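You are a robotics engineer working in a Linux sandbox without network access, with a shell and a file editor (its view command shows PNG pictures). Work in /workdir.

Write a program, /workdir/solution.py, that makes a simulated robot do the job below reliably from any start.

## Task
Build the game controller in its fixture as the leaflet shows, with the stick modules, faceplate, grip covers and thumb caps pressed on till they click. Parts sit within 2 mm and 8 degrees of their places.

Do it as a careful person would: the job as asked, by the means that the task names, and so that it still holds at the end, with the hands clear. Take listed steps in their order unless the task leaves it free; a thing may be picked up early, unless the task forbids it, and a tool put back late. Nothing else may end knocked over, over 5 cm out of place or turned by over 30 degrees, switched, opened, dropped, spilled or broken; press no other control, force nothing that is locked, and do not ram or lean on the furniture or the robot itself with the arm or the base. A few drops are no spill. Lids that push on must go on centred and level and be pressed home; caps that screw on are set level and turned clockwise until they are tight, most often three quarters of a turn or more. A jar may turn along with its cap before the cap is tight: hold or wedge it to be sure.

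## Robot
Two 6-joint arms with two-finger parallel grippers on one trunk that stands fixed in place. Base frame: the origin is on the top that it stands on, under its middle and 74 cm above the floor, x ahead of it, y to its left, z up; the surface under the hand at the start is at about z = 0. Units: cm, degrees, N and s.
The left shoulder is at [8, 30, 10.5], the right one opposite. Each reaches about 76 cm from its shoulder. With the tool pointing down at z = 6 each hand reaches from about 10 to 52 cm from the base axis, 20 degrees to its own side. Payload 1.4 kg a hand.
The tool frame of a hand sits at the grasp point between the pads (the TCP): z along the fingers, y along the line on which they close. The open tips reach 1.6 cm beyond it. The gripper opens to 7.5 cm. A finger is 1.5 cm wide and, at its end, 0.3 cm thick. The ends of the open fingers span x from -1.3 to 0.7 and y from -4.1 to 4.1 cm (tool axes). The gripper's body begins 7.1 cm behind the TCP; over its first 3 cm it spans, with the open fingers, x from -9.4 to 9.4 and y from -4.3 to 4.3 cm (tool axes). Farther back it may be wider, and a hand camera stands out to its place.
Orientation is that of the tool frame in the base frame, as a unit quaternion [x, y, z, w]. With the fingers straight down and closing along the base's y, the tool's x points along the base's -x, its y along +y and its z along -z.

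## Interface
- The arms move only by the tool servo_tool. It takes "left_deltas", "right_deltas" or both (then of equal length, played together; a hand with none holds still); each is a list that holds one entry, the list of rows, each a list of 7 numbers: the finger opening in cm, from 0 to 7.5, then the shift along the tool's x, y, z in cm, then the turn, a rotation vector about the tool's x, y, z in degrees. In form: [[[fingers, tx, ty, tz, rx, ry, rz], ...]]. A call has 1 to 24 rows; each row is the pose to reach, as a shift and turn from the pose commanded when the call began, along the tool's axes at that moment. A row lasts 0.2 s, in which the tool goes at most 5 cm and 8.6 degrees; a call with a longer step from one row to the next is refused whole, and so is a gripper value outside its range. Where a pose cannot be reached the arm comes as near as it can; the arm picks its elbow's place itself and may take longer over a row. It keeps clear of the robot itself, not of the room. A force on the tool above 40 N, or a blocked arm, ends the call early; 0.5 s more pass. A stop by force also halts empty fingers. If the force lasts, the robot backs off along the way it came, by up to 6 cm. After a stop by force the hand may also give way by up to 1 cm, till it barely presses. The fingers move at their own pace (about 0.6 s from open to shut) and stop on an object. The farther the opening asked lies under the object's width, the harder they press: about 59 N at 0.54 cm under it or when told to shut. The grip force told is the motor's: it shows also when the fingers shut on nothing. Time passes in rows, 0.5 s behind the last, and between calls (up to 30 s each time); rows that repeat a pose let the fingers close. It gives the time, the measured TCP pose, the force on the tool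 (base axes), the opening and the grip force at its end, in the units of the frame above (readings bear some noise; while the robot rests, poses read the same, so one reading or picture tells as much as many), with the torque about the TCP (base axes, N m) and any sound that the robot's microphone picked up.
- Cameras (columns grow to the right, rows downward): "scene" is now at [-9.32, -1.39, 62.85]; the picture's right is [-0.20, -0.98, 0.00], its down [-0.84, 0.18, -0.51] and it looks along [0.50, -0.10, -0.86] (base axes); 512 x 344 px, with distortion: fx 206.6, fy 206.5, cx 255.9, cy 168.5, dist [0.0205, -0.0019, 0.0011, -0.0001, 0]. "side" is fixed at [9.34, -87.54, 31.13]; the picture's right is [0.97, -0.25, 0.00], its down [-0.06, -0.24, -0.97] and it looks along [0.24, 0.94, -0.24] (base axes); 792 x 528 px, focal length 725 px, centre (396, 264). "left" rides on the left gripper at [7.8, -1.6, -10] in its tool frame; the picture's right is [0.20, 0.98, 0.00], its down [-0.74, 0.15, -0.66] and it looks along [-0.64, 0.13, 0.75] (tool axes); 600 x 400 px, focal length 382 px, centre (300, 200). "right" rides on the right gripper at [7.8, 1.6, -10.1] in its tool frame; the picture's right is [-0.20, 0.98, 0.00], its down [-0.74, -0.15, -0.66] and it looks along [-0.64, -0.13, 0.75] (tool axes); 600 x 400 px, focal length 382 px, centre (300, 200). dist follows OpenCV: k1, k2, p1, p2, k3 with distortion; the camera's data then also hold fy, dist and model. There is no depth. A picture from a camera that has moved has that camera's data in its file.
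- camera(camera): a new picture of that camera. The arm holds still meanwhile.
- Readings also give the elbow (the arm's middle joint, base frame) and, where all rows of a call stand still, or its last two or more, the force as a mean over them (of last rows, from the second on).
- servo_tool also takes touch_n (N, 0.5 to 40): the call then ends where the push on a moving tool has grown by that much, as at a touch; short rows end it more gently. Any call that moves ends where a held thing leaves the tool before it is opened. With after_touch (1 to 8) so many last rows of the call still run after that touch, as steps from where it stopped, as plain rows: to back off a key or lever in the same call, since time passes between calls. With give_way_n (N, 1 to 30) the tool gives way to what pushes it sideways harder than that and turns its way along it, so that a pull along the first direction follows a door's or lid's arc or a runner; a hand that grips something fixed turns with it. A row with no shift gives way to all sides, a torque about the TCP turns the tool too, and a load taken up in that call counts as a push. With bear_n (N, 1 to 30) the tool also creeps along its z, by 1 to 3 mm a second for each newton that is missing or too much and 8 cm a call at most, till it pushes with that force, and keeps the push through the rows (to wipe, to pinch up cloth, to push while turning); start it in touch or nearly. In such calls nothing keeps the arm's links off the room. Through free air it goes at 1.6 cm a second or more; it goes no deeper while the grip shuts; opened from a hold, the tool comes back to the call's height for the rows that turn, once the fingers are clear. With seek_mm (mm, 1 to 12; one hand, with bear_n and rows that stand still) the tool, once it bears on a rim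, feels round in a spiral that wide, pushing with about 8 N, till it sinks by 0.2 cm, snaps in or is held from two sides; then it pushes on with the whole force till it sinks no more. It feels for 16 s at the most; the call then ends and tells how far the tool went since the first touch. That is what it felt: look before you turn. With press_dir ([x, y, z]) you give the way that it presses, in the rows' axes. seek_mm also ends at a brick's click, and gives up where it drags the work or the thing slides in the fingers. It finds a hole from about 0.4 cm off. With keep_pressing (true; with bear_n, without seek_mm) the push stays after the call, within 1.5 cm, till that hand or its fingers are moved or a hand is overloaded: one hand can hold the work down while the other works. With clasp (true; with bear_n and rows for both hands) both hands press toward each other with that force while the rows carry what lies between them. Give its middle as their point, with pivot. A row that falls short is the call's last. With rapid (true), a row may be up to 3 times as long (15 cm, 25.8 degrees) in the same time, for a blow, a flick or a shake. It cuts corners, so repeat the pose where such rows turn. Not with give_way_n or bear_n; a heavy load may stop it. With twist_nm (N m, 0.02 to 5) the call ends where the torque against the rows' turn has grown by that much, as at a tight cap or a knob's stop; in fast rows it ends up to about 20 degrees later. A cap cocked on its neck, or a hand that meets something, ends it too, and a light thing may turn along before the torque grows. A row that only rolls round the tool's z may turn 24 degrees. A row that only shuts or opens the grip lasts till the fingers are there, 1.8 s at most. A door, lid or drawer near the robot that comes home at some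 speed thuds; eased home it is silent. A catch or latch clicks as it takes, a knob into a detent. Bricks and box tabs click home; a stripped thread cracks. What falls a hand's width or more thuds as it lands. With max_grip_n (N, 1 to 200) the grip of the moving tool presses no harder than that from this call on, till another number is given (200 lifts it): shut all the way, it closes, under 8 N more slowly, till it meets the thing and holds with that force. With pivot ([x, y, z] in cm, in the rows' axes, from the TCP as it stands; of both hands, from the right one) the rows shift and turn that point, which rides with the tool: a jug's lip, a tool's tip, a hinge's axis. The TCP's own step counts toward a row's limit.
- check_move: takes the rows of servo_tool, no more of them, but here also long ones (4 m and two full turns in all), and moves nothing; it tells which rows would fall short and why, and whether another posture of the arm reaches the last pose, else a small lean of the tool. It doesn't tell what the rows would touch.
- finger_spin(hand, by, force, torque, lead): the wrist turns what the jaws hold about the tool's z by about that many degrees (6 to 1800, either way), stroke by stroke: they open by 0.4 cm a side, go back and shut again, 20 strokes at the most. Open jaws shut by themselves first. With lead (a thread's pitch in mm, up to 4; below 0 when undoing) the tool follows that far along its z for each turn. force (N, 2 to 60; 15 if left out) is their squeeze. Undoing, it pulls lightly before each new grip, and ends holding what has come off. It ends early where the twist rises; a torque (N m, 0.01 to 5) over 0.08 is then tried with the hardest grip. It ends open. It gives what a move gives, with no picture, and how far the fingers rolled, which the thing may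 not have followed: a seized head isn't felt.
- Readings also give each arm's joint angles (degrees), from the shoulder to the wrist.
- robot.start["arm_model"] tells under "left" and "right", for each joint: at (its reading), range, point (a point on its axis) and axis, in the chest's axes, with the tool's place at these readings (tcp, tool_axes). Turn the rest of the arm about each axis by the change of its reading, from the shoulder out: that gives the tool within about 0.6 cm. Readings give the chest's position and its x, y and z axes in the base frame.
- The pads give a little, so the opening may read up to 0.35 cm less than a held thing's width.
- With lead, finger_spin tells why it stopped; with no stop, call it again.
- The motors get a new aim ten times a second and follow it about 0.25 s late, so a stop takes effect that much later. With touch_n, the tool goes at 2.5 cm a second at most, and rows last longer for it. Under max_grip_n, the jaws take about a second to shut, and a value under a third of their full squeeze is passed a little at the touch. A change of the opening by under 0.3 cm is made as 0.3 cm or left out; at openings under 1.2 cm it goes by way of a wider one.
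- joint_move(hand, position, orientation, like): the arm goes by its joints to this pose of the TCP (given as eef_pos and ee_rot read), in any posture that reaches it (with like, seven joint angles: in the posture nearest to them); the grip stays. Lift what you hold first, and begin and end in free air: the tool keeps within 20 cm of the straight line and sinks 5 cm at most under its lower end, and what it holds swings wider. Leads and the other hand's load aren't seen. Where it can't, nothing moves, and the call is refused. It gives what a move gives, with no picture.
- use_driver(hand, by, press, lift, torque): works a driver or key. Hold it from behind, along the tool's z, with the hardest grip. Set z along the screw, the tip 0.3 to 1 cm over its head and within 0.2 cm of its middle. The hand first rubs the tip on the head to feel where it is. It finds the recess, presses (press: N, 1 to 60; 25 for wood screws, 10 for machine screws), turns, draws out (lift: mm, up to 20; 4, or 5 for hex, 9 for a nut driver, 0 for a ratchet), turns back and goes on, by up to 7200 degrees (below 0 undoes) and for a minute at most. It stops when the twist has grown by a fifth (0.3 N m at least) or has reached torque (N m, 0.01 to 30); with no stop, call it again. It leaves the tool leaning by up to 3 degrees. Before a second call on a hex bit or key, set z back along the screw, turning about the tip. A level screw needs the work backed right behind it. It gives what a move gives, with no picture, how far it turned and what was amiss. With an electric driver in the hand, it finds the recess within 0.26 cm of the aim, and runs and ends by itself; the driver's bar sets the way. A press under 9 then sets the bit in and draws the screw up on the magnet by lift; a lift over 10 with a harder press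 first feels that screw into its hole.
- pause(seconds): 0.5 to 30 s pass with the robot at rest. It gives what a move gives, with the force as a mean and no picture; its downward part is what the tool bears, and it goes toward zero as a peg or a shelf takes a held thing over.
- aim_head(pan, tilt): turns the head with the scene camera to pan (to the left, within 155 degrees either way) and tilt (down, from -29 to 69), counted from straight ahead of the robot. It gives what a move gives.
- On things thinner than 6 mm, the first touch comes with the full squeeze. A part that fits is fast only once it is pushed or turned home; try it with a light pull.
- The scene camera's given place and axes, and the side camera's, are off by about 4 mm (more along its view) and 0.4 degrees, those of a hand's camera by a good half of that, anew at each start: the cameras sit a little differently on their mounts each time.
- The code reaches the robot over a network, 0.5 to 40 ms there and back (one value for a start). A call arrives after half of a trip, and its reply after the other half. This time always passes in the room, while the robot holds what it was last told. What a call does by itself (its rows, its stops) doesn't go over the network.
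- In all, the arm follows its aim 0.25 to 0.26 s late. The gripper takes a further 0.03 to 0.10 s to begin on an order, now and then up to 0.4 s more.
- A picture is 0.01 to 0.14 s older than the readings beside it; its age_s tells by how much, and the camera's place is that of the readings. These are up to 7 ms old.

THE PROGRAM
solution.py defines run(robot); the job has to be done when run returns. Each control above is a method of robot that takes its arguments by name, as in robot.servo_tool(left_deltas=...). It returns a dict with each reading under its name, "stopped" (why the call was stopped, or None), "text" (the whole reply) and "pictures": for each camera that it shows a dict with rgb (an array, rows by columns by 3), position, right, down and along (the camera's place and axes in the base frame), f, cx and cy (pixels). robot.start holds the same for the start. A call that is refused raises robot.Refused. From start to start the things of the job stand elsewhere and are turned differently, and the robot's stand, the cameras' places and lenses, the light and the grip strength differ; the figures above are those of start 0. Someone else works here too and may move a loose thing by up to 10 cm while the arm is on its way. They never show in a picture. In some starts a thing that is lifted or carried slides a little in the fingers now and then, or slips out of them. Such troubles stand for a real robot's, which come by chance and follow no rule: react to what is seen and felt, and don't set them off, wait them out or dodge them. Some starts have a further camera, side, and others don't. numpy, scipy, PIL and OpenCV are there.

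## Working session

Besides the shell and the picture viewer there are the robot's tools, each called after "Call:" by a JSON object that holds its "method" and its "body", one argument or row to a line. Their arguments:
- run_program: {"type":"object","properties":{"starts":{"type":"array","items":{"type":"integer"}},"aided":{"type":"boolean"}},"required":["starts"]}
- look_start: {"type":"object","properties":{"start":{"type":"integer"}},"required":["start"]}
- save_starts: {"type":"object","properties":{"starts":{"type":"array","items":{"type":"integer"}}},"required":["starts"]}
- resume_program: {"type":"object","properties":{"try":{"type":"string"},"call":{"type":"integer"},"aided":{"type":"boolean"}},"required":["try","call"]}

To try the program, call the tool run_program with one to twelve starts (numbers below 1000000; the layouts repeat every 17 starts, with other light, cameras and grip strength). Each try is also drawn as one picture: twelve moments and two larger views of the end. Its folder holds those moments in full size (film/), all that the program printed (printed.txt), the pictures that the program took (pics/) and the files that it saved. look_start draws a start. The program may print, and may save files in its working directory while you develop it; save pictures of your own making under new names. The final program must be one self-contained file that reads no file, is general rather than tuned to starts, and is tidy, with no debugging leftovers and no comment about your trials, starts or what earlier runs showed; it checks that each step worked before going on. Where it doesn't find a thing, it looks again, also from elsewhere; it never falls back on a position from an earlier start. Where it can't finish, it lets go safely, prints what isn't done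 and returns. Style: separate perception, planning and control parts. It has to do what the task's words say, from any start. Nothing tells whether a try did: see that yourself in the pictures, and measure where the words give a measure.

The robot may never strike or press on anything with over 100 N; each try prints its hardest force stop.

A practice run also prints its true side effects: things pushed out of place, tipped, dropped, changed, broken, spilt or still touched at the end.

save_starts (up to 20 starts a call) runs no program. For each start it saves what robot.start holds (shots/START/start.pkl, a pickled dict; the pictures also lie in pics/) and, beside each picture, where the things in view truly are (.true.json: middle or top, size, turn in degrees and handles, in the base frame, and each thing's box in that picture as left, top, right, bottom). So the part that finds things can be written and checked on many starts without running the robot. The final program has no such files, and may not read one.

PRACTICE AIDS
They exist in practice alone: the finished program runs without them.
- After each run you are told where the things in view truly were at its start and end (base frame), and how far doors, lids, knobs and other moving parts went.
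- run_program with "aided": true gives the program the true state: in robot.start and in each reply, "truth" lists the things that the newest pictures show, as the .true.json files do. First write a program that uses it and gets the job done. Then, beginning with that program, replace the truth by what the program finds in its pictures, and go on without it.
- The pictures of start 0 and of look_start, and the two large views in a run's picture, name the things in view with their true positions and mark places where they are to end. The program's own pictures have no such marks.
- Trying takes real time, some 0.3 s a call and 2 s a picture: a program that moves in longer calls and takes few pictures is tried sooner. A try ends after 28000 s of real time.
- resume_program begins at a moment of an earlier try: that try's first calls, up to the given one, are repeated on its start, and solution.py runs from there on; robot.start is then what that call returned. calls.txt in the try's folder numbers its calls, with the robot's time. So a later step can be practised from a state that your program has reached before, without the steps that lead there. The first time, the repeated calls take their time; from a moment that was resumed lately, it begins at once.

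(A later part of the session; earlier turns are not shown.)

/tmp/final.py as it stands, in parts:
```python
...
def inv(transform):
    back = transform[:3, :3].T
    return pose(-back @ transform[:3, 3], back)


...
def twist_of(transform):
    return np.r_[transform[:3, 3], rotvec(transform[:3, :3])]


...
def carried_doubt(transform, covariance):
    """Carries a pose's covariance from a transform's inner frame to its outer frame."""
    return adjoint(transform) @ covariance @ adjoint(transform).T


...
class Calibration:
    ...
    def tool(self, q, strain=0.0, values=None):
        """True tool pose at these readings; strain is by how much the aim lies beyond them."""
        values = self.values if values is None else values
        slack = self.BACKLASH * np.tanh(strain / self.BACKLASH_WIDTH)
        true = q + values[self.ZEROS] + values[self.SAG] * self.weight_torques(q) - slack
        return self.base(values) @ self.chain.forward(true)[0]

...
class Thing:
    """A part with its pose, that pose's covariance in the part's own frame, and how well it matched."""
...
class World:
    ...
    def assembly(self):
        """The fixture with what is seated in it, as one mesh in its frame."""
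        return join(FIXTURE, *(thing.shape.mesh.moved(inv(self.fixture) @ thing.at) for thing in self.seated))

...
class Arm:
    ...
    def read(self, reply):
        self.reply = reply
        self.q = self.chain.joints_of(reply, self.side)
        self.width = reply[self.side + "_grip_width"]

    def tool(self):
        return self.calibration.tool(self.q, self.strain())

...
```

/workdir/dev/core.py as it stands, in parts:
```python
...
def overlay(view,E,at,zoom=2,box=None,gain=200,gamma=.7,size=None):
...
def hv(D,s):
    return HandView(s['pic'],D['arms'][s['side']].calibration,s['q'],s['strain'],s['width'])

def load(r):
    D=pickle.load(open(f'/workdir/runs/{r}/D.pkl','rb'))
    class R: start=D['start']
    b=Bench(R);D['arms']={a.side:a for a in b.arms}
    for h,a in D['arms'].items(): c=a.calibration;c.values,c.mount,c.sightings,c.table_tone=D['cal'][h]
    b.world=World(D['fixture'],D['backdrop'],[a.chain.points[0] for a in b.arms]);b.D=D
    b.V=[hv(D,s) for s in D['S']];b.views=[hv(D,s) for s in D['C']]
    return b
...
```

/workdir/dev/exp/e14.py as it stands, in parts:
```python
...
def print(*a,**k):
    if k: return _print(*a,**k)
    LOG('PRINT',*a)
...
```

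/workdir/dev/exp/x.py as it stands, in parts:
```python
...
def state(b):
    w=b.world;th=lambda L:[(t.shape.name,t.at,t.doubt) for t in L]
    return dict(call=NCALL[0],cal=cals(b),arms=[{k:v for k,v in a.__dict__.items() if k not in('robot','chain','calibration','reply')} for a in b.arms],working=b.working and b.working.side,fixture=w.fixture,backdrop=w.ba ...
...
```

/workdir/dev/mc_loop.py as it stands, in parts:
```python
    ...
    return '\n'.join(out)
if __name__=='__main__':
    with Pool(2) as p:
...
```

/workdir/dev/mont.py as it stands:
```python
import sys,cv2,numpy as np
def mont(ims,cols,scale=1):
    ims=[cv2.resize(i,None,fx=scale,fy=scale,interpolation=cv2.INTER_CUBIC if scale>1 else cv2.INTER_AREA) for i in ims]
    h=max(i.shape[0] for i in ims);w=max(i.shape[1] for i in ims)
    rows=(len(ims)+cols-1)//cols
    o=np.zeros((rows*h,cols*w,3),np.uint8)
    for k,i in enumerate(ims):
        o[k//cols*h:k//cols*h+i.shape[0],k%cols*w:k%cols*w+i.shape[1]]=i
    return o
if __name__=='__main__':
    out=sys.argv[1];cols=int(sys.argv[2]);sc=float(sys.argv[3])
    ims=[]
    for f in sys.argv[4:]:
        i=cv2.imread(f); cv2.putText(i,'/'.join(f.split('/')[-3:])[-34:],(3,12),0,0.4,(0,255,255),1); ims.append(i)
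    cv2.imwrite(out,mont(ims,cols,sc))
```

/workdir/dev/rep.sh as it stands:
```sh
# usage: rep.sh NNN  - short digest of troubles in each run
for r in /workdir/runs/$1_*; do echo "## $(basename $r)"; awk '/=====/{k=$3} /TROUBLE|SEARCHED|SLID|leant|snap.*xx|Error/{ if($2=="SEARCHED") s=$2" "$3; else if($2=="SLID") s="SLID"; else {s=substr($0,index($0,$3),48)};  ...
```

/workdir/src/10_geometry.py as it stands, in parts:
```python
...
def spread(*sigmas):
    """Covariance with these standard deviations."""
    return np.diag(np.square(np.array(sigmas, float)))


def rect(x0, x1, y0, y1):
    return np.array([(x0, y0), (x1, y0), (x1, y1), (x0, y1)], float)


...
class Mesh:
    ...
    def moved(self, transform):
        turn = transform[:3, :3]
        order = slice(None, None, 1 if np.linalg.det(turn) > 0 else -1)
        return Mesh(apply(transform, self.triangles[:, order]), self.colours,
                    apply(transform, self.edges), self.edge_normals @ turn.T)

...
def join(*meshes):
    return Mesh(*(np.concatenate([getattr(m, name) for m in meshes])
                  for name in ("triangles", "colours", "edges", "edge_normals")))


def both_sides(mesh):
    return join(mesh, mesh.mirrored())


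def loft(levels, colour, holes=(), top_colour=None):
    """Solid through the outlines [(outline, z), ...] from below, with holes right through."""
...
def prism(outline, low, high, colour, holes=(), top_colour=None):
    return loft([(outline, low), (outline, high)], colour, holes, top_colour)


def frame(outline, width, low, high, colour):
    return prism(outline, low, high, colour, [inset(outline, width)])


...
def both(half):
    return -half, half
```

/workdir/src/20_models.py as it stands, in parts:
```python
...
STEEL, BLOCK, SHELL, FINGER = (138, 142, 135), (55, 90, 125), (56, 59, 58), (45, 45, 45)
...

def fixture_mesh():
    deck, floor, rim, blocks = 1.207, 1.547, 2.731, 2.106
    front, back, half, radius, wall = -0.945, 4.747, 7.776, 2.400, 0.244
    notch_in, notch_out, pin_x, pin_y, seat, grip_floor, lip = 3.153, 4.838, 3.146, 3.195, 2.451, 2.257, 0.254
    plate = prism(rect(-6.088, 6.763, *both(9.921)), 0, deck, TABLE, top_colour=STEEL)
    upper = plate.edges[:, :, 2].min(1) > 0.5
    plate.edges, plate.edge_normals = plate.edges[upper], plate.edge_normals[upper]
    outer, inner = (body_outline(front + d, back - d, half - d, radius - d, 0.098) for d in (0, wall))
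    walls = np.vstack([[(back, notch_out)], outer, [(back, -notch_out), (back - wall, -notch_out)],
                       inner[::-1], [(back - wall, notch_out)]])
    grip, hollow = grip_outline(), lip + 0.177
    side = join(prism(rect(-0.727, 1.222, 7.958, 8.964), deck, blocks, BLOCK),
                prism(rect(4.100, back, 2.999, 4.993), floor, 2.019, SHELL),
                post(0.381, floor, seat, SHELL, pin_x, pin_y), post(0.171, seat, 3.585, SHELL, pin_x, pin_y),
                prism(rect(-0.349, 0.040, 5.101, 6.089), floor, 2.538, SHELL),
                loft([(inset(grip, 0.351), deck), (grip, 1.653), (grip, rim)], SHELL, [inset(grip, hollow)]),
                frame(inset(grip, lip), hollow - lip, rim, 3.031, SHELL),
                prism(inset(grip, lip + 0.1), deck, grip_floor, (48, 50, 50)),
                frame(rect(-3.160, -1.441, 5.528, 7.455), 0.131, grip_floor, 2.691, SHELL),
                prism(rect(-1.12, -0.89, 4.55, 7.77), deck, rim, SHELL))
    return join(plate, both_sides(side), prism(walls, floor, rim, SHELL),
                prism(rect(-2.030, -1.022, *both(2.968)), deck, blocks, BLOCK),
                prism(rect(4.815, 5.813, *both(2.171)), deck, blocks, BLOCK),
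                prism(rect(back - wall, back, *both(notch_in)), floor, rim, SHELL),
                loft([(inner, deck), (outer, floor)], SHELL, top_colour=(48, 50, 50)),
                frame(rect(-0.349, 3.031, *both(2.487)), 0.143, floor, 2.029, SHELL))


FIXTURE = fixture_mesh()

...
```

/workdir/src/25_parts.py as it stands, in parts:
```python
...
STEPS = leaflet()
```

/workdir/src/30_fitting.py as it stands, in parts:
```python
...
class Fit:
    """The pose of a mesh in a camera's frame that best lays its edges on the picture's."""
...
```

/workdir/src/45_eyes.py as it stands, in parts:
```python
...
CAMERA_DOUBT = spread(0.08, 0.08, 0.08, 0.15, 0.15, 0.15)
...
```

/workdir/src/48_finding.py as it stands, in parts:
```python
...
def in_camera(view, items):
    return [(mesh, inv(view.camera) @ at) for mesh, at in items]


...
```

```bash
cd /workdir; awk '/===== 0 /,/===== 3 /' runs/050_start1045/log.txt | grep "=====\|MOVE\|LOWERED\|TROUBLE\|CHECK\|SLID\|PUSH\|inspect\|hold" | grep -v "no free" | cut -c1-135 | head -75; bash dev/rep.sh 050 3000 | grep -A1 "1045" | cut -c420-1500; sed -n 135,162p src/25_parts.py; grep -n "^MOTOR" -A2 src/25_parts.py
```

```text
177 ===== 0 rumble motor
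184 inspect 0.67 [ 0.03 -0.05 -0.01] 0.1
188 MOVE right 3.5 [ 9.83 15.46  0.72] pitch -10 w 1.6  3.8 gap 3.7 inf  0
190 MOVE right 3.5 [ 9.83 15.46  0.72] pitch -10 w 1.6  2.7 gap 3.8 inf  0
192 MOVE right 3.5 [ 9.83 15.46  0.72] pitch -10 w 1.6  2.2 gap 3.8 2  0
194 MOVE left 3.8 [ 9.83 15.46  0.72] pitch 0 w 1.6  3.8 gap 2.1 3  0
196 MOVE left 3.8 [ 9.83 15.46  0.72] pitch 0 w 1.6  2.7 gap 2.7 2  0
198 MOVE left 3.8 [ 9.83 15.46  0.72] pitch 0 w 1.6  2.2 gap 2.9 1  0
200 MOVE left 4.0 [ 9.83 15.46  0.72] pitch -10 w 1.6  3.8 gap 2.1 inf  0
202 MOVE left 4.0 [ 9.83 15.46  0.72] pitch -10 w 1.6  2.7 gap 2.7 2  0
204 MOVE left 4.0 [ 9.83 15.46  0.72] pitch -10 w 1.6  2.2 gap 2.9 1  0
206 MOVE left 5.6 [ 9.83 15.46  0.72] pitch -20 w 1.6  3.8 gap 2.3 inf  0
208 MOVE left 5.6 [ 9.83 15.46  0.72] pitch -20 w 1.6  2.7 gap 2.8 inf  0
210 MOVE left 5.6 [ 9.83 15.46  0.72] pitch -20 w 1.6  2.2 gap 3.0 inf  0
212 MOVE left 5.8 [ 9.83 15.46  0.72] pitch 10 w 1.6  3.8 gap 2.4 3  0
214 MOVE left 5.8 [ 9.83 15.46  0.72] pitch 10 w 1.6  2.7 gap 2.9 2  0
216 MOVE left 5.8 [ 9.83 15.46  0.72] pitch 10 w 1.6  2.2 gap 3.1 1  0
218 MOVE right 5.8 [ 9.83 15.46  0.72] pitch 0 w 1.6  3.8 gap 1.7 inf  0
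220 MOVE right 5.8 [ 9.83 15.46  0.72] pitch 0 w 1.6  2.7 gap 1.7 inf  0
222 MOVE right 5.8 [ 9.83 15.46  0.72] pitch 0 w 1.6  2.2 gap 1.7 inf  0
224 MOVE left 8.8 [ 9.83 15.46  0.72] pitch -20 w 2.09  4.3 gap 2.0 0  0
235 hold 0.54 [-0.03  0.    0.02  0.02 -0.07 -0.36]
240 SLID 0.56 0.68 0.09 [ 0.   -0.04  0.13  0.   -0.01  0.02]
240 SLID 0.56 0.68 0.09 [ 0.   -0.04  0.13 -0.01 -0.01  0.02]
253 LOWERED [-0.04 -0.05  0.22 -0.07  1.5  -0.  ] 0.43 0.1
279 LOWERED [-0.02 -0.08  0.34  0.21  2.17  0.24] 0.43 0.05
299 LOWERED [-0.01 -0.1   0.41  0.09  2.2  -0.12] 0.43 0.06
318 LOWERED [-0.01 -0.1   0.45 -0.32  2.83 -0.23] 0.43 0.06
347 LOWERED [-0.01 -0.1   0.43 -0.05  2.9   0.12] 0.43 0.06
348 TROUBLE the rumble motor does not go in
375 inspect 0.79 [ 0.15  0.07 -0.35] 0.0
376 MOVE right 2.4 [16.2   1.69  0.74] pitch -10 w 1.6  3.8 gap 6.5 0  0
387 hold 0.8 [ 0.01 -0.01  0.11  0.06 -0.38  0.15]
407 LOWERED [-0.01 -0.03  0.17 -0.92  0.1  -0.15] 0.43 0.24
411 CHECK 0.72 0.79 [ 0.    0.02 -0.01 -0.49 -0.59 -0.47] [0.72]
411 ===== 1 rumble motor
420 inspect 0.01 [ 3.06 -1.66  0.25] 46.0
440 inspect 0.71 [0.09 0.   0.01] 0.1
441 MOVE left 4.1 [43.75 10.06  0.73] pitch -10 w 1.6  3.8 gap 20.1 0  0
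457 hold 0.69 [ 0.04 -0.   -0.04  0.07 -1.11 -0.27]
466 SLID 0.44 0.63 -0.16 [ 0.08  0.    0.05 -0.02 -3.64 -0.  ]
466 SLID 0.44 0.63 -0.15 [ 0.08  0.    0.04 -0.01 -3.38 -0.  ]
480 LOWERED [ 0.06  0.03  0.22  1.66 -0.08  0.11] 0.43 0.12
499 LOWERED [ 0.14  0.03  0.37  1.27 -0.17  0.15] 0.43 0.12
503 SLID 0.5 0.63 0.28 [-0.13  0.   -0.18  0.01  1.21  0.01]
503 SLID 0.5 0.63 0.27 [-0.12  0.   -0.17  0.    1.04  0.  ]
514 LOWERED [0.03 0.02 0.24 0.71 0.66 0.41] 0.43 0.13
532 LOWERED [0.11 0.05 0.39 0.88 0.1  0.77] 0.43 0.13
552 LOWERED [ 0.13  0.08  0.38  1.57 -0.19 -0.46] 0.43 0.07
553 TROUBLE the rumble motor does not go in
576 inspect 0.73 [ 0.26  0.15 -0.37] 0.0
577 MOVE right 1.9 [16.28  1.92  0.73] pitch 0 w 1.6  3.8 gap 4.8 0  0
588 hold 0.71 [-0.06 -0.03 -0.03  0.1   0.03  0.07]
593 TROUBLE the fixture is not seen where it was
618 inspect 0.74 [-0.07 -0.11 -0.03] 0.1
619 MOVE left 2.9 [16.35 -2.09  0.72] pitch 0 w 1.6  3.8 gap 6.0 0  0
628 hold 0.64 [-0.01  0.02  0.07  0.01  0.05  0.19]
633 TROUBLE the fixture is not seen where it was
657 inspect 0.67 [ 0.09  0.14 -0.04] 0.0
659 MOVE right 4.9 [16.23  1.94  0.73] pitch -10 w 1.6  3.8 gap 4.1 0  0
669 hold 0.8 [-0.08 -0.02 -0.05 -0.   -0.37  0.07]
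688 LOWERED [-0.05 -0.04  0.11 -0.58  1.59 -0.91] 0.43 0.07
692 CHECK 0.75 0.74 [-0.    0.01  0.04  0.41 -2.21 -0.17] [0.75]
692 ===== 2 battery pack
701 inspect 0.78 [-0.04  0.05  0.02] 0.2
702 MOVE left 7.7 [36.08 14.9   0.47] pitch -10 w 3.0  5.2 gap 14.0 0 [15.75  1.25] 0
713 hold 0.81 [-0.    0.01  0.11  0.    0.03  0.15]
733 inspect 0.67 [-0.04 -0.04 -0.07] 0.3
734 MOVE left 4.2 [15.66  1.33  0.49] pitch 0 w 4.6  6.8 gap 6.5 0  0
741 hold 0.89 [ 0.06  0.02  0.06  0.17 -1.89  0.01]
745 TROUBLE the fixture is not seen where it was
769 inspect 0.81 [-0.05  0.07 -0.09] 0.3
771 MOVE right 3.3 [15.68  1.8   0.48] pitch 0 w 4.6  6.8 gap 4.4 0  0
784 hold 0.9 [-0.05 -0.01  0.03 -0.14 -2.58  0.04]
789 TROUBLE the fixture is not seen where it was

 not seen where it was; 2@789 the fixture is not seen where it was; 2@825 the fixture is not seen where it was; 2@866 the fixture is not seen where it was; 2@870 SLID; 2@870 SLID; 2@950 SLID; 2@983 SLID; 2@1047 the battery pack does not go in; 2@1051 SLID; 2@1094 SLID; 3@1130 SLID; 6@1335 SLID; 9@1477 SLID; 12@1598 the right arm has no free way; 14@1726 SLID; 17@1856 the fingers missed the orange thumb cap; 
    def holds(self, at):
        """Whether a part in this pose is home."""
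        beside, above, turned = self.offsets(at)
        return beside < 0.2 and abs(above) < 0.25 and turned < 8


def leaflet():
    """The steps in the leaflet's order."""
    board, plate = flat(1.56, 0, 2.56), flat(1.90, 0, 2.76)
    sides = (("orange", ORANGE, 1), ("purple", PURPLE, -1))
    sticks = {side: board @ flat(-0.819, 2.099 * side, 0.161) for side in (1, -1)}
    buttons = (("yellow", (180, 155, 34)), ("green", (40, 119, 58)), ("blue", (46, 93, 164)), ("red", (155, 50, 45)))
    sunk = 0.78
    return [
        *(Step(MOTOR, flat(-2.32, 6.49 * side, 2.257), 0.43, 0.1) for side in (1, -1)),
        Step(BATTERY, flat(1.341, 0, 1.547), 0.48, 0.25),
        *(Step(SHOULDER, flat(4.625, 3.996 * side, 2.019), 0.71, 0.2) for side in (1, -1)),
        Step(BOARD, board, 1.03, 0.45, [(1.68, 0, 0.99)]),
        *(Step(stick_module(name, colour), sticks[side], 0.3) for name, colour, side in sides),
        *(Step(grip_cover(name, side), flat(-2.9, 6.3 * side, 2.75), 0.45) for name, side in (("left", 1), ("right", -1))),
        Step(FACEPLATE, plate, 0.45, pushes=[(0, y, 2.07) for y in (0, 3.5, -3.2)]),
        *(Step(face_button(*button), plate @ flat(x, y, sunk), 1.29, 0.6) for button, (x, y) in zip(buttons, circle(0.149, -5.308, 1.203, 4))),
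        Step(CENTRE, plate @ flat(1.352, 0, sunk + 0.04), 1.25, 0.5),
        Step(PAD, plate @ flat(0.149, 5.308, sunk), 1.29, 0.3),
        *(Step(thumb_cap(name, colour), sticks[side] @ flat(z=1.5), 0.7) for name, colour, side in sides)]


STEPS = leaflet()
96:MOTOR = Shape("rumble motor", motor_mesh(), 1, [(0, 0, 90, 1.6, (0.7, 0.9, 1.0, 1.1), 0), (-0.3, 0, 0, 2.09, (1.0, 1.1, 1.2), 3)])
97-BATTERY = Shape("battery pack", battery_mesh(), 2, [(0, 0, 90, 4.6, (0.45, 0.55, 0.65), 0), (0, 0, 0, 3.0, (0.45, 0.55, 0.65), 0)], plain=True)
98-SHOULDER = Shape("shoulder button", shoulder_mesh(), 1,
```

```bash
cd /workdir/dev; cat > _a.py <<'E'
from core import *
b=load('050_start1045');D=b.D;sh={s.shape.name:s.shape for s in STEPS};o=[]
for c,k in ((593,1),(633,1),(745,2),(789,2),(825,2),(866,2)):
    S=pickle.load(open(f'../runs/050_start1045/state{k}.pkl','rb'));w=b.world;w.seated=[Thing(sh[n],at,d) for n,at,d in S['seated']]
    v=hv(D,[s for s in D['shots'] if s['call']==c][0]);h=[h for h in D['holds'] if h['call']<=c][-1]
    seen=inv(v.camera)@w.fixture;others=in_camera(v,[(sh[h['shape']].mesh,v.tool@h['usual'])])
    f=Fit(v,w.assembly(),seen,carried_doubt(inv(seen),4*CAMERA_DOUBT),others,Fit.ROUGH)
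    g=Fit(v,w.assembly(),seen,carried_doubt(inv(seen),16*CAMERA_DOUBT),others,((20,12,6),)+Fit.ROUGH)
    print(c,v.q.round(),round(f.support,2),twist_of(inv(seen)@f.at),round(g.support,2),twist_of(inv(seen)@g.at))
    o.append(overlay(v,[f.edges],[f.at],box=(50,0,550,350),zoom=1))
cv2.imwrite('v/s.png',mont(o,3))
E
python3 _a.py; sed -n '/^class Fit/,/^def weakened/p' ../src/30_fitting.py
```

```text
593 [57. 26. 84. 67. 90. 55.] 0.31 [ 0.128 -0.069 -0.126  0.632  0.213 -0.461] 0.31 [ 0.024 -0.309  0.296 -2.071 -0.701 -0.844]
633 [51. 18. 95. 67. 90. 53.] 0.31 [ 0.015 -0.117 -0.094 -0.061 -0.438 -0.177] 0.31 [ 0.077 -0.146 -0.135 -1.081 -0.587 -0.858]
745 [ 38.  16. 101.  64.  89.  40.] 0.32 [-0.005 -0.049  0.077 -0.063  0.616  0.318] 0.28 [ 0.041 -0.004  0.168 -0.352 -0.157  1.075]
789 [57. 47. 53. 78. 87. 56.] 0.34 [ 0.085  0.045  0.075 -0.049  0.754 -0.14 ] 0.33 [ 0.191  0.058  0.08  -0.493  0.626  0.164]
825 [57. 47. 53. 78. 88. 56.] 0.34 [ 0.052  0.056  0.075 -0.02   0.819  0.011] 0.34 [ 0.172  0.081  0.069 -0.599  0.567  0.286]
866 [ 38.  16. 101.  64.  88.  40.] 0.32 [-0.056 -0.059  0.07  -0.262  1.014  0.418] 0.27 [ 0.044 -0.008  0.155 -0.33  -0.132  1.105]
class Fit:
    """The pose of a mesh in a camera's frame that best lays its edges on the picture's."""

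    FINE = ((6, 3, 2), (3, 1.5, 1))
    ROUGH = ((12, 6, 3), *FINE)
    WIDE = ((20, 10, 5), *ROUGH)
    PIXEL_NOISE, SHAPE_NOISE = 0.8, 0.02

    def __init__(self, view, mesh, expected, covariance, others=(), stages=FINE, at=None):
        """Others, as [(mesh, pose), ...], stand still in the camera's frame."""
        self.at = expected if at is None else at
        prior, self.information, self.support = np.linalg.inv(covariance), np.zeros((6, 6)), 0.0
        spacing = 4.0 if mesh.size > 10 else 2.0
        ray = np.r_[inv(expected)[:3, 3], 0, 0, 0] * self.SHAPE_NOISE / mesh.size
        doubt = np.outer(ray, ray) + spread(0.005, 0.005, 0.005, *[self.SHAPE_NOISE / mesh.size / DEG] * 3)
        for reach, first, last in stages:
            self.edges = Edges(view, mesh, self.at, others, view.up, TABLE, spacing)
            if len(self.edges.edge) < 8:
                break
            self.edges.search(reach)
            for scale in np.geomspace(first, last, 4):
                terms = (term * spacing / 4 / self.PIXEL_NOISE ** 2 for term in self.edges.equations(self.at, scale))
                self.information, vector = weakened(*terms, doubt)
                away = twist_of(inv(expected) @ self.at)
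                self.at = self.at @ step_of(-np.linalg.solve(self.information + prior, vector + prior @ away))
            self.support = self.edges.support(self.at)
        self.covariance = np.linalg.inv(self.information + prior)
        self.pull = (self.information + prior) @ twist_of(inv(expected) @ self.at)


def aimed(view, at, shift):
    """The pose after turning the camera so that the mesh moves by these pixels."""
    old = unit(at[:3, 3])
    new = unit(view.rays(view.project(at[:3, 3]) + shift))
    return pose(rotation=rot(np.cross(old, new) / DEG)) @ at


def peaks(score, count, apart):
    """Columns and rows of the highest separate peaks."""
    score, found = score.copy(), []
    for _ in range(count):
        row, column = np.unravel_index(score.argmax(), score.shape)
        found.append((column, row))
        score[max(row - apart, 0):row + apart + 1, max(column - apart, 0):column + apart + 1] = -np.inf
    return np.array(found)


def likely_shifts(view, mesh, at, up, reach, count, scale=3):
    """Pixel shifts at which a drawing of the mesh looks most like the picture."""
    drawing = Drawing(view, [(mesh, at)], (0, 0, view.width, view.height), up)
    drawn = drawing.face > 0
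    painted = np.where(drawn[..., None], (drawing.paints * drawing.shades[:, None])[drawing.face], TABLE)
    seen = np.ones(drawn.shape) if view.hidden is None else ~view.hidden

    def small(image):
        return cv2.resize(image.astype(np.float32), None, fx=1 / scale, fy=1 / scale, interpolation=cv2.INTER_AREA)

    def features(image, mask):
        light = np.log(image + 10)
        feature = np.dstack([light.mean(2), 1.5 * (light[..., 2] - light[..., 0])])
        weight = mask[..., None]
        local = cv2.GaussianBlur(feature * weight, (0, 0), 8) / (cv2.GaussianBlur(mask, (0, 0), 8)[..., None] + 1e-3)
        return np.clip(feature - local, -0.5, 0.5) * weight

    margin = reach // scale
    picture = cv2.copyMakeBorder(features(small(view.smooth), small(seen)), *[margin] * 4, cv2.BORDER_CONSTANT)
    pattern = features(small(painted), small(cv2.dilate(drawn.astype(np.uint8), np.ones((15, 15)))))
    return (peaks(cv2.matchTemplate(picture, pattern, cv2.TM_CCORR), count, 3) - margin) * scale
```

View /workdir/dev/v/s.png

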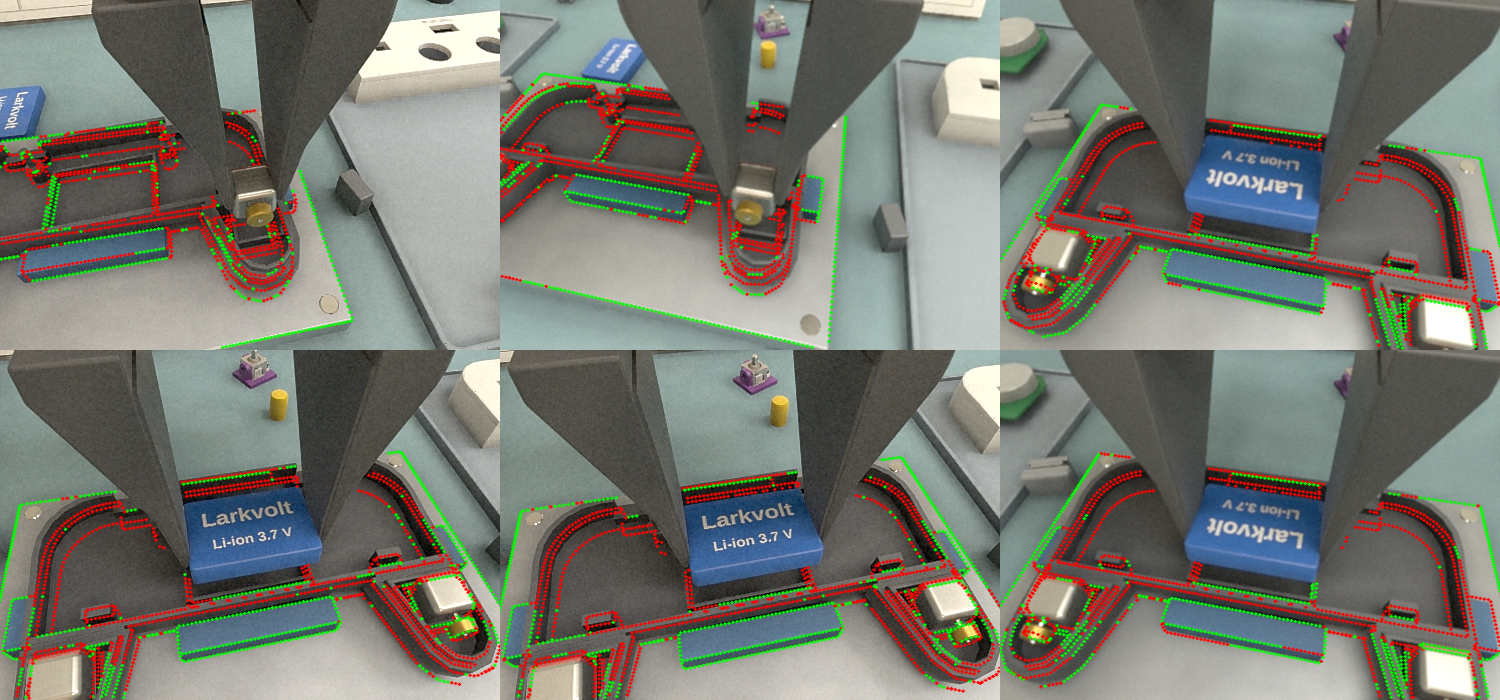

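```bash
cd /workdir/dev; sed -n '/^class Mesh/,/^def prism/p' ../src/10_geometry.py | head -90; cat > shell.py <<'E'
from core import *
import inspect as I
src=open('../src/20_models.py').read();s=src[src.index('def fixture_mesh'):src.index('FIXTURE = ')]
a=s.replace('fixture_mesh','split').replace("side = join(prism(rect(-0.727, 1.222, 7.958, 8.964), deck, blocks, BLOCK),","side = join(")
a=a[:a.index('    return join(')]+'''    return join(plate,both_sides(prism(rect(-0.727, 1.222, 7.958, 8.964), deck, blocks, BLOCK)),prism(rect(-2.030, -1.022, *both(2.968)), deck, blocks, BLOCK),
                prism(rect(4.815, 5.813, *both(2.171)), deck, blocks, BLOCK)),join(both_sides(side), prism(walls, floor, rim, SHELL),
                prism(rect(back - wall, back, *both(notch_in)), floor, rim, SHELL),
                loft([(inner, deck), (outer, floor)], SHELL, top_colour=(48, 50, 50)),
                frame(rect(-0.349, 3.031, *both(2.487)), 0.143, floor, 2.029, SHELL))
'''
exec(a);BASE,SH=split()
def run(r,lo,hi,step=1):
    b=load(r);D=b.D;sh={s.shape.name:s.shape for s in STEPS}
    S=[pickle.load(open(f,'rb')) for f in sorted(glob.glob(f'../runs/{r}/state[0-5].pkl'))]
    for s in [s for s in D['shots'] if lo<=s['call']<=hi][::step]:
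        v=hv(D,s);F=b.world.fixture
        if np.linalg.norm(v.tool[:2,3]-F[:2,3])>9: continue
        st=[x for x in S if x['call']<=s['call']][-1];mesh=join(SH,*(sh[n].mesh.moved(inv(F)@at) for n,at,d in st['seated']))
        h=[h for h in D['holds'] if h['call']==s['call']];oth=in_camera(v,[(sh[x['shape']].mesh,v.tool@x['usual']) for x in h[:1]])
        seen=inv(v.camera)@F;db=carried_doubt(inv(seen),4*CAMERA_DOUBT)
        f=Fit(v,BASE,seen,db,oth+[(mesh,seen)],Fit.ROUGH);g=Fit(v,mesh,f.at,spread(.3,.3,.3,3,3,3),oth+[(BASE,f.at)],Fit.WIDE)
        a=Fit(v,join(BASE,mesh),seen,db,oth,Fit.ROUGH)
        print(s['call'],s['side'][0],'all %.2f base %.2f shell %.2f'%(a.support,f.support,g.support),twist_of(inv(f.at)@g.at).round(2))
if __name__=='__main__': run(sys.argv[1],*map(int,sys.argv[2:]))
E
python3 shell.py 050_start1045 235 1130 3
```

```text
class Mesh:
    """Coloured triangles, and the edges between faces with the normals on both sides."""

    def __init__(self, triangles, colours, edges, edge_normals):
        self.triangles, self.colours = triangles, colours
        self.edges, self.edge_normals = edges, edge_normals
        self.normals = unit(np.cross(triangles[:, 1] - triangles[:, 0], triangles[:, 2] - triangles[:, 0]))
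        self.points = triangles.reshape(-1, 3)
        self.size = np.ptp(self.points, axis=0).max()

    def moved(self, transform):
        turn = transform[:3, :3]
        order = slice(None, None, 1 if np.linalg.det(turn) > 0 else -1)
        return Mesh(apply(transform, self.triangles[:, order]), self.colours,
                    apply(transform, self.edges), self.edge_normals @ turn.T)

    def mirrored(self):
        return self.moved(np.diag([1.0, -1.0, 1.0, 1.0]))


def join(*meshes):
    return Mesh(*(np.concatenate([getattr(m, name) for m in meshes])
                  for name in ("triangles", "colours", "edges", "edge_normals")))


def both_sides(mesh):
    return join(mesh, mesh.mirrored())


def loft(levels, colour, holes=(), top_colour=None):
    """Solid through the outlines [(outline, z), ...] from below, with holes right through."""
    low, high = levels[0][1], levels[-1][1]
    outer = [(counterclockwise(outline), z) for outline, z in levels]
    holes = [counterclockwise(hole)[::-1] for hole in holes]
    triangles, edges, normals = [], [], []
    for wall in [outer] + [[(hole, low), (hole, high)] for hole in holes]:
        rings = np.array([np.c_[outline, np.full(len(outline), z)] for outline, z in wall])
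        ahead = np.roll(rings, -1, 1)
        a, b, c, d = rings[:-1], ahead[:-1], ahead[1:], rings[1:]
        facing = unit(np.cross(c - a, d - b))
        up = np.broadcast_to([0.0, 0.0, 1.0], rings[:1].shape)
        stack = np.concatenate([-up, facing, up])
        triangles += [np.stack([a, b, c], 2), np.stack([a, c, d], 2)]
        edges += [np.stack([rings, ahead], 2), np.stack([a, d], 2)]
        normals += [np.stack([stack[:-1], stack[1:]], 2), np.stack([np.roll(facing, 1, 1), facing], 2)]
    for (outline, z), order in ((outer[0], -1), (outer[-1], 1)):
        cap = triangles_of([outline] + holes)[:, ::order]
        triangles.append(np.concatenate([cap, np.full(cap.shape[:2] + (1,), z)], 2))
    triangles = np.concatenate([t.reshape(-1, 3, 3) for t in triangles])
    colours = np.tile(np.array(colour, float), (len(triangles), 1))
    if top_colour is not None:
        colours[-len(cap):] = top_colour
    return Mesh(triangles, colours, np.concatenate([e.reshape(-1, 2, 3) for e in edges]),
                np.concatenate([n.reshape(-1, 2, 3) for n in normals]))


def prism(outline, low, high, colour, holes=(), top_colour=None):
246 l all 0.74 base 0.86 shell 0.76 [ 0.03 -0.01 -0.02  0.34 -0.16 -0.22]
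255 l all 0.77 base 0.87 shell 0.77 [ 0.01 -0.05 -0.01  0.32 -0.03  0.02]
266 l all 0.65 base 0.86 shell 0.75 [ 0.   -0.02 -0.03  0.34 -0.21 -0.9 ]
283 l all 0.67 base 0.87 shell 0.76 [ 0.01 -0.06 -0.02  0.32 -0.13 -0.58]
299 l all 0.67 base 0.86 shell 0.77 [ 0.01 -0.06 -0.03  0.33 -0.11 -0.63]
307 l all 0.66 base 0.88 shell 0.76 [ 0.01 -0.06 -0.02  0.34 -0.14 -0.64]
322 l all 0.67 base 0.86 shell 0.74 [ 0.   -0.06 -0.02  0.37 -0.1  -0.55]
332 l all 0.62 base 0.85 shell 0.74 [ 0.   -0.05 -0.02  0.23 -0.11 -0.85]
393 r all 0.81 base 0.81 shell 0.81 [-0.01  0.03 -0.1   1.51 -0.28 -1.04]
407 r all 0.80 base 0.81 shell 0.87 [ 0.02 -0.04  0.04 -0.09  0.09 -0.68]
432 r all 0.78 base 0.91 shell 0.83 [-0.03 -0.04  0.07  0.19  0.32 -0.66]
461 l all 0.76 base 0.88 shell 0.82 [ 0.   -0.05 -0.01  0.19 -0.07 -0.8 ]
468 l all 0.77 base 0.89 shell 0.85 [ 0.   -0.05 -0.01  0.14  0.05 -0.78]
480 l all 0.76 base 0.87 shell 0.86 [-0.01 -0.06 -0.    0.09  0.02 -0.93]
487 l all 0.75 base 0.87 shell 0.85 [-0.01 -0.05 -0.01  0.13  0.02 -0.94]
501 l all 0.74 base 0.88 shell 0.84 [-0.01 -0.05 -0.02  0.09 -0.05 -0.93]
509 l all 0.74 base 0.86 shell 0.84 [-0.01 -0.05 -0.01  0.18  0.02 -0.98]
518 l all 0.75 base 0.86 shell 0.86 [-0.01 -0.06 -0.01  0.18  0.03 -0.99]
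532 l all 0.76 base 0.90 shell 0.85 [-0.   -0.06 -0.    0.16  0.   -0.89]
539 l all 0.76 base 0.89 shell 0.86 [-0.01 -0.05 -0.01  0.06 -0.01 -0.94]
552 l all 0.75 base 0.87 shell 0.85 [-0.01 -0.05 -0.01  0.11 -0.01 -0.89]
673 r all 0.47 base 0.85 shell 0.78 [ 0.02 -0.45  0.42 -3.32  0.06 -0.1 ]
685 r all 0.47 base 0.88 shell 0.81 [ 0.23  0.01  0.44 -0.04 -5.37  1.06]
789 r all 0.32 base 0.77 shell 0.70 [ 0.25  0.06  0.47  0.1  -5.32  1.12]
940 r all 0.45 base 0.79 shell 0.83 [ 0.24  0.06  0.47  0.02 -5.38  1.17]
950 r all 0.76 base 0.77 shell 0.81 [-0.04  0.    0.02 -0.19  0.2  -0.06]
957 r all 0.76 base 0.77 shell 0.81 [-0.05  0.    0.02 -0.18  0.11 -0.12]
966 r all 0.71 base 0.78 shell 0.81 [-0.05 -0.05  0.02 -0.13  0.06 -0.19]
978 r all 0.71 base 0.78 shell 0.82 [-0.05 -0.05  0.02 -0.12  0.08 -0.19]
987 r all 0.71 base 0.78 shell 0.81 [-0.   -0.05  0.02 -0.16 -0.03 -0.32]
1001 r all 0.72 base 0.79 shell 0.82 [ 0.02 -0.05  0.02 -0.2  -0.05 -0.42]
1011 r all 0.71 base 0.76 shell 0.82 [ 0.01 -0.04  0.02 -0.16 -0.   -0.44]
1021 r all 0.71 base 0.77 shell 0.82 [ 0.01 -0.04  0.02 -0.22 -0.09 -0.46]
1032 r all 0.70 base 0.73 shell 0.81 [ 0.01 -0.05  0.02 -0.14 -0.04 -0.46]
1046 r all 0.72 base 0.78 shell 0.83 [ 0.01 -0.03  0.02 -0.14  0.05 -0.48]
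1100 r all 0.63 base 0.71 shell 0.71 [ 0.01 -0.06  0.    0.01  0.08 -0.56]
```

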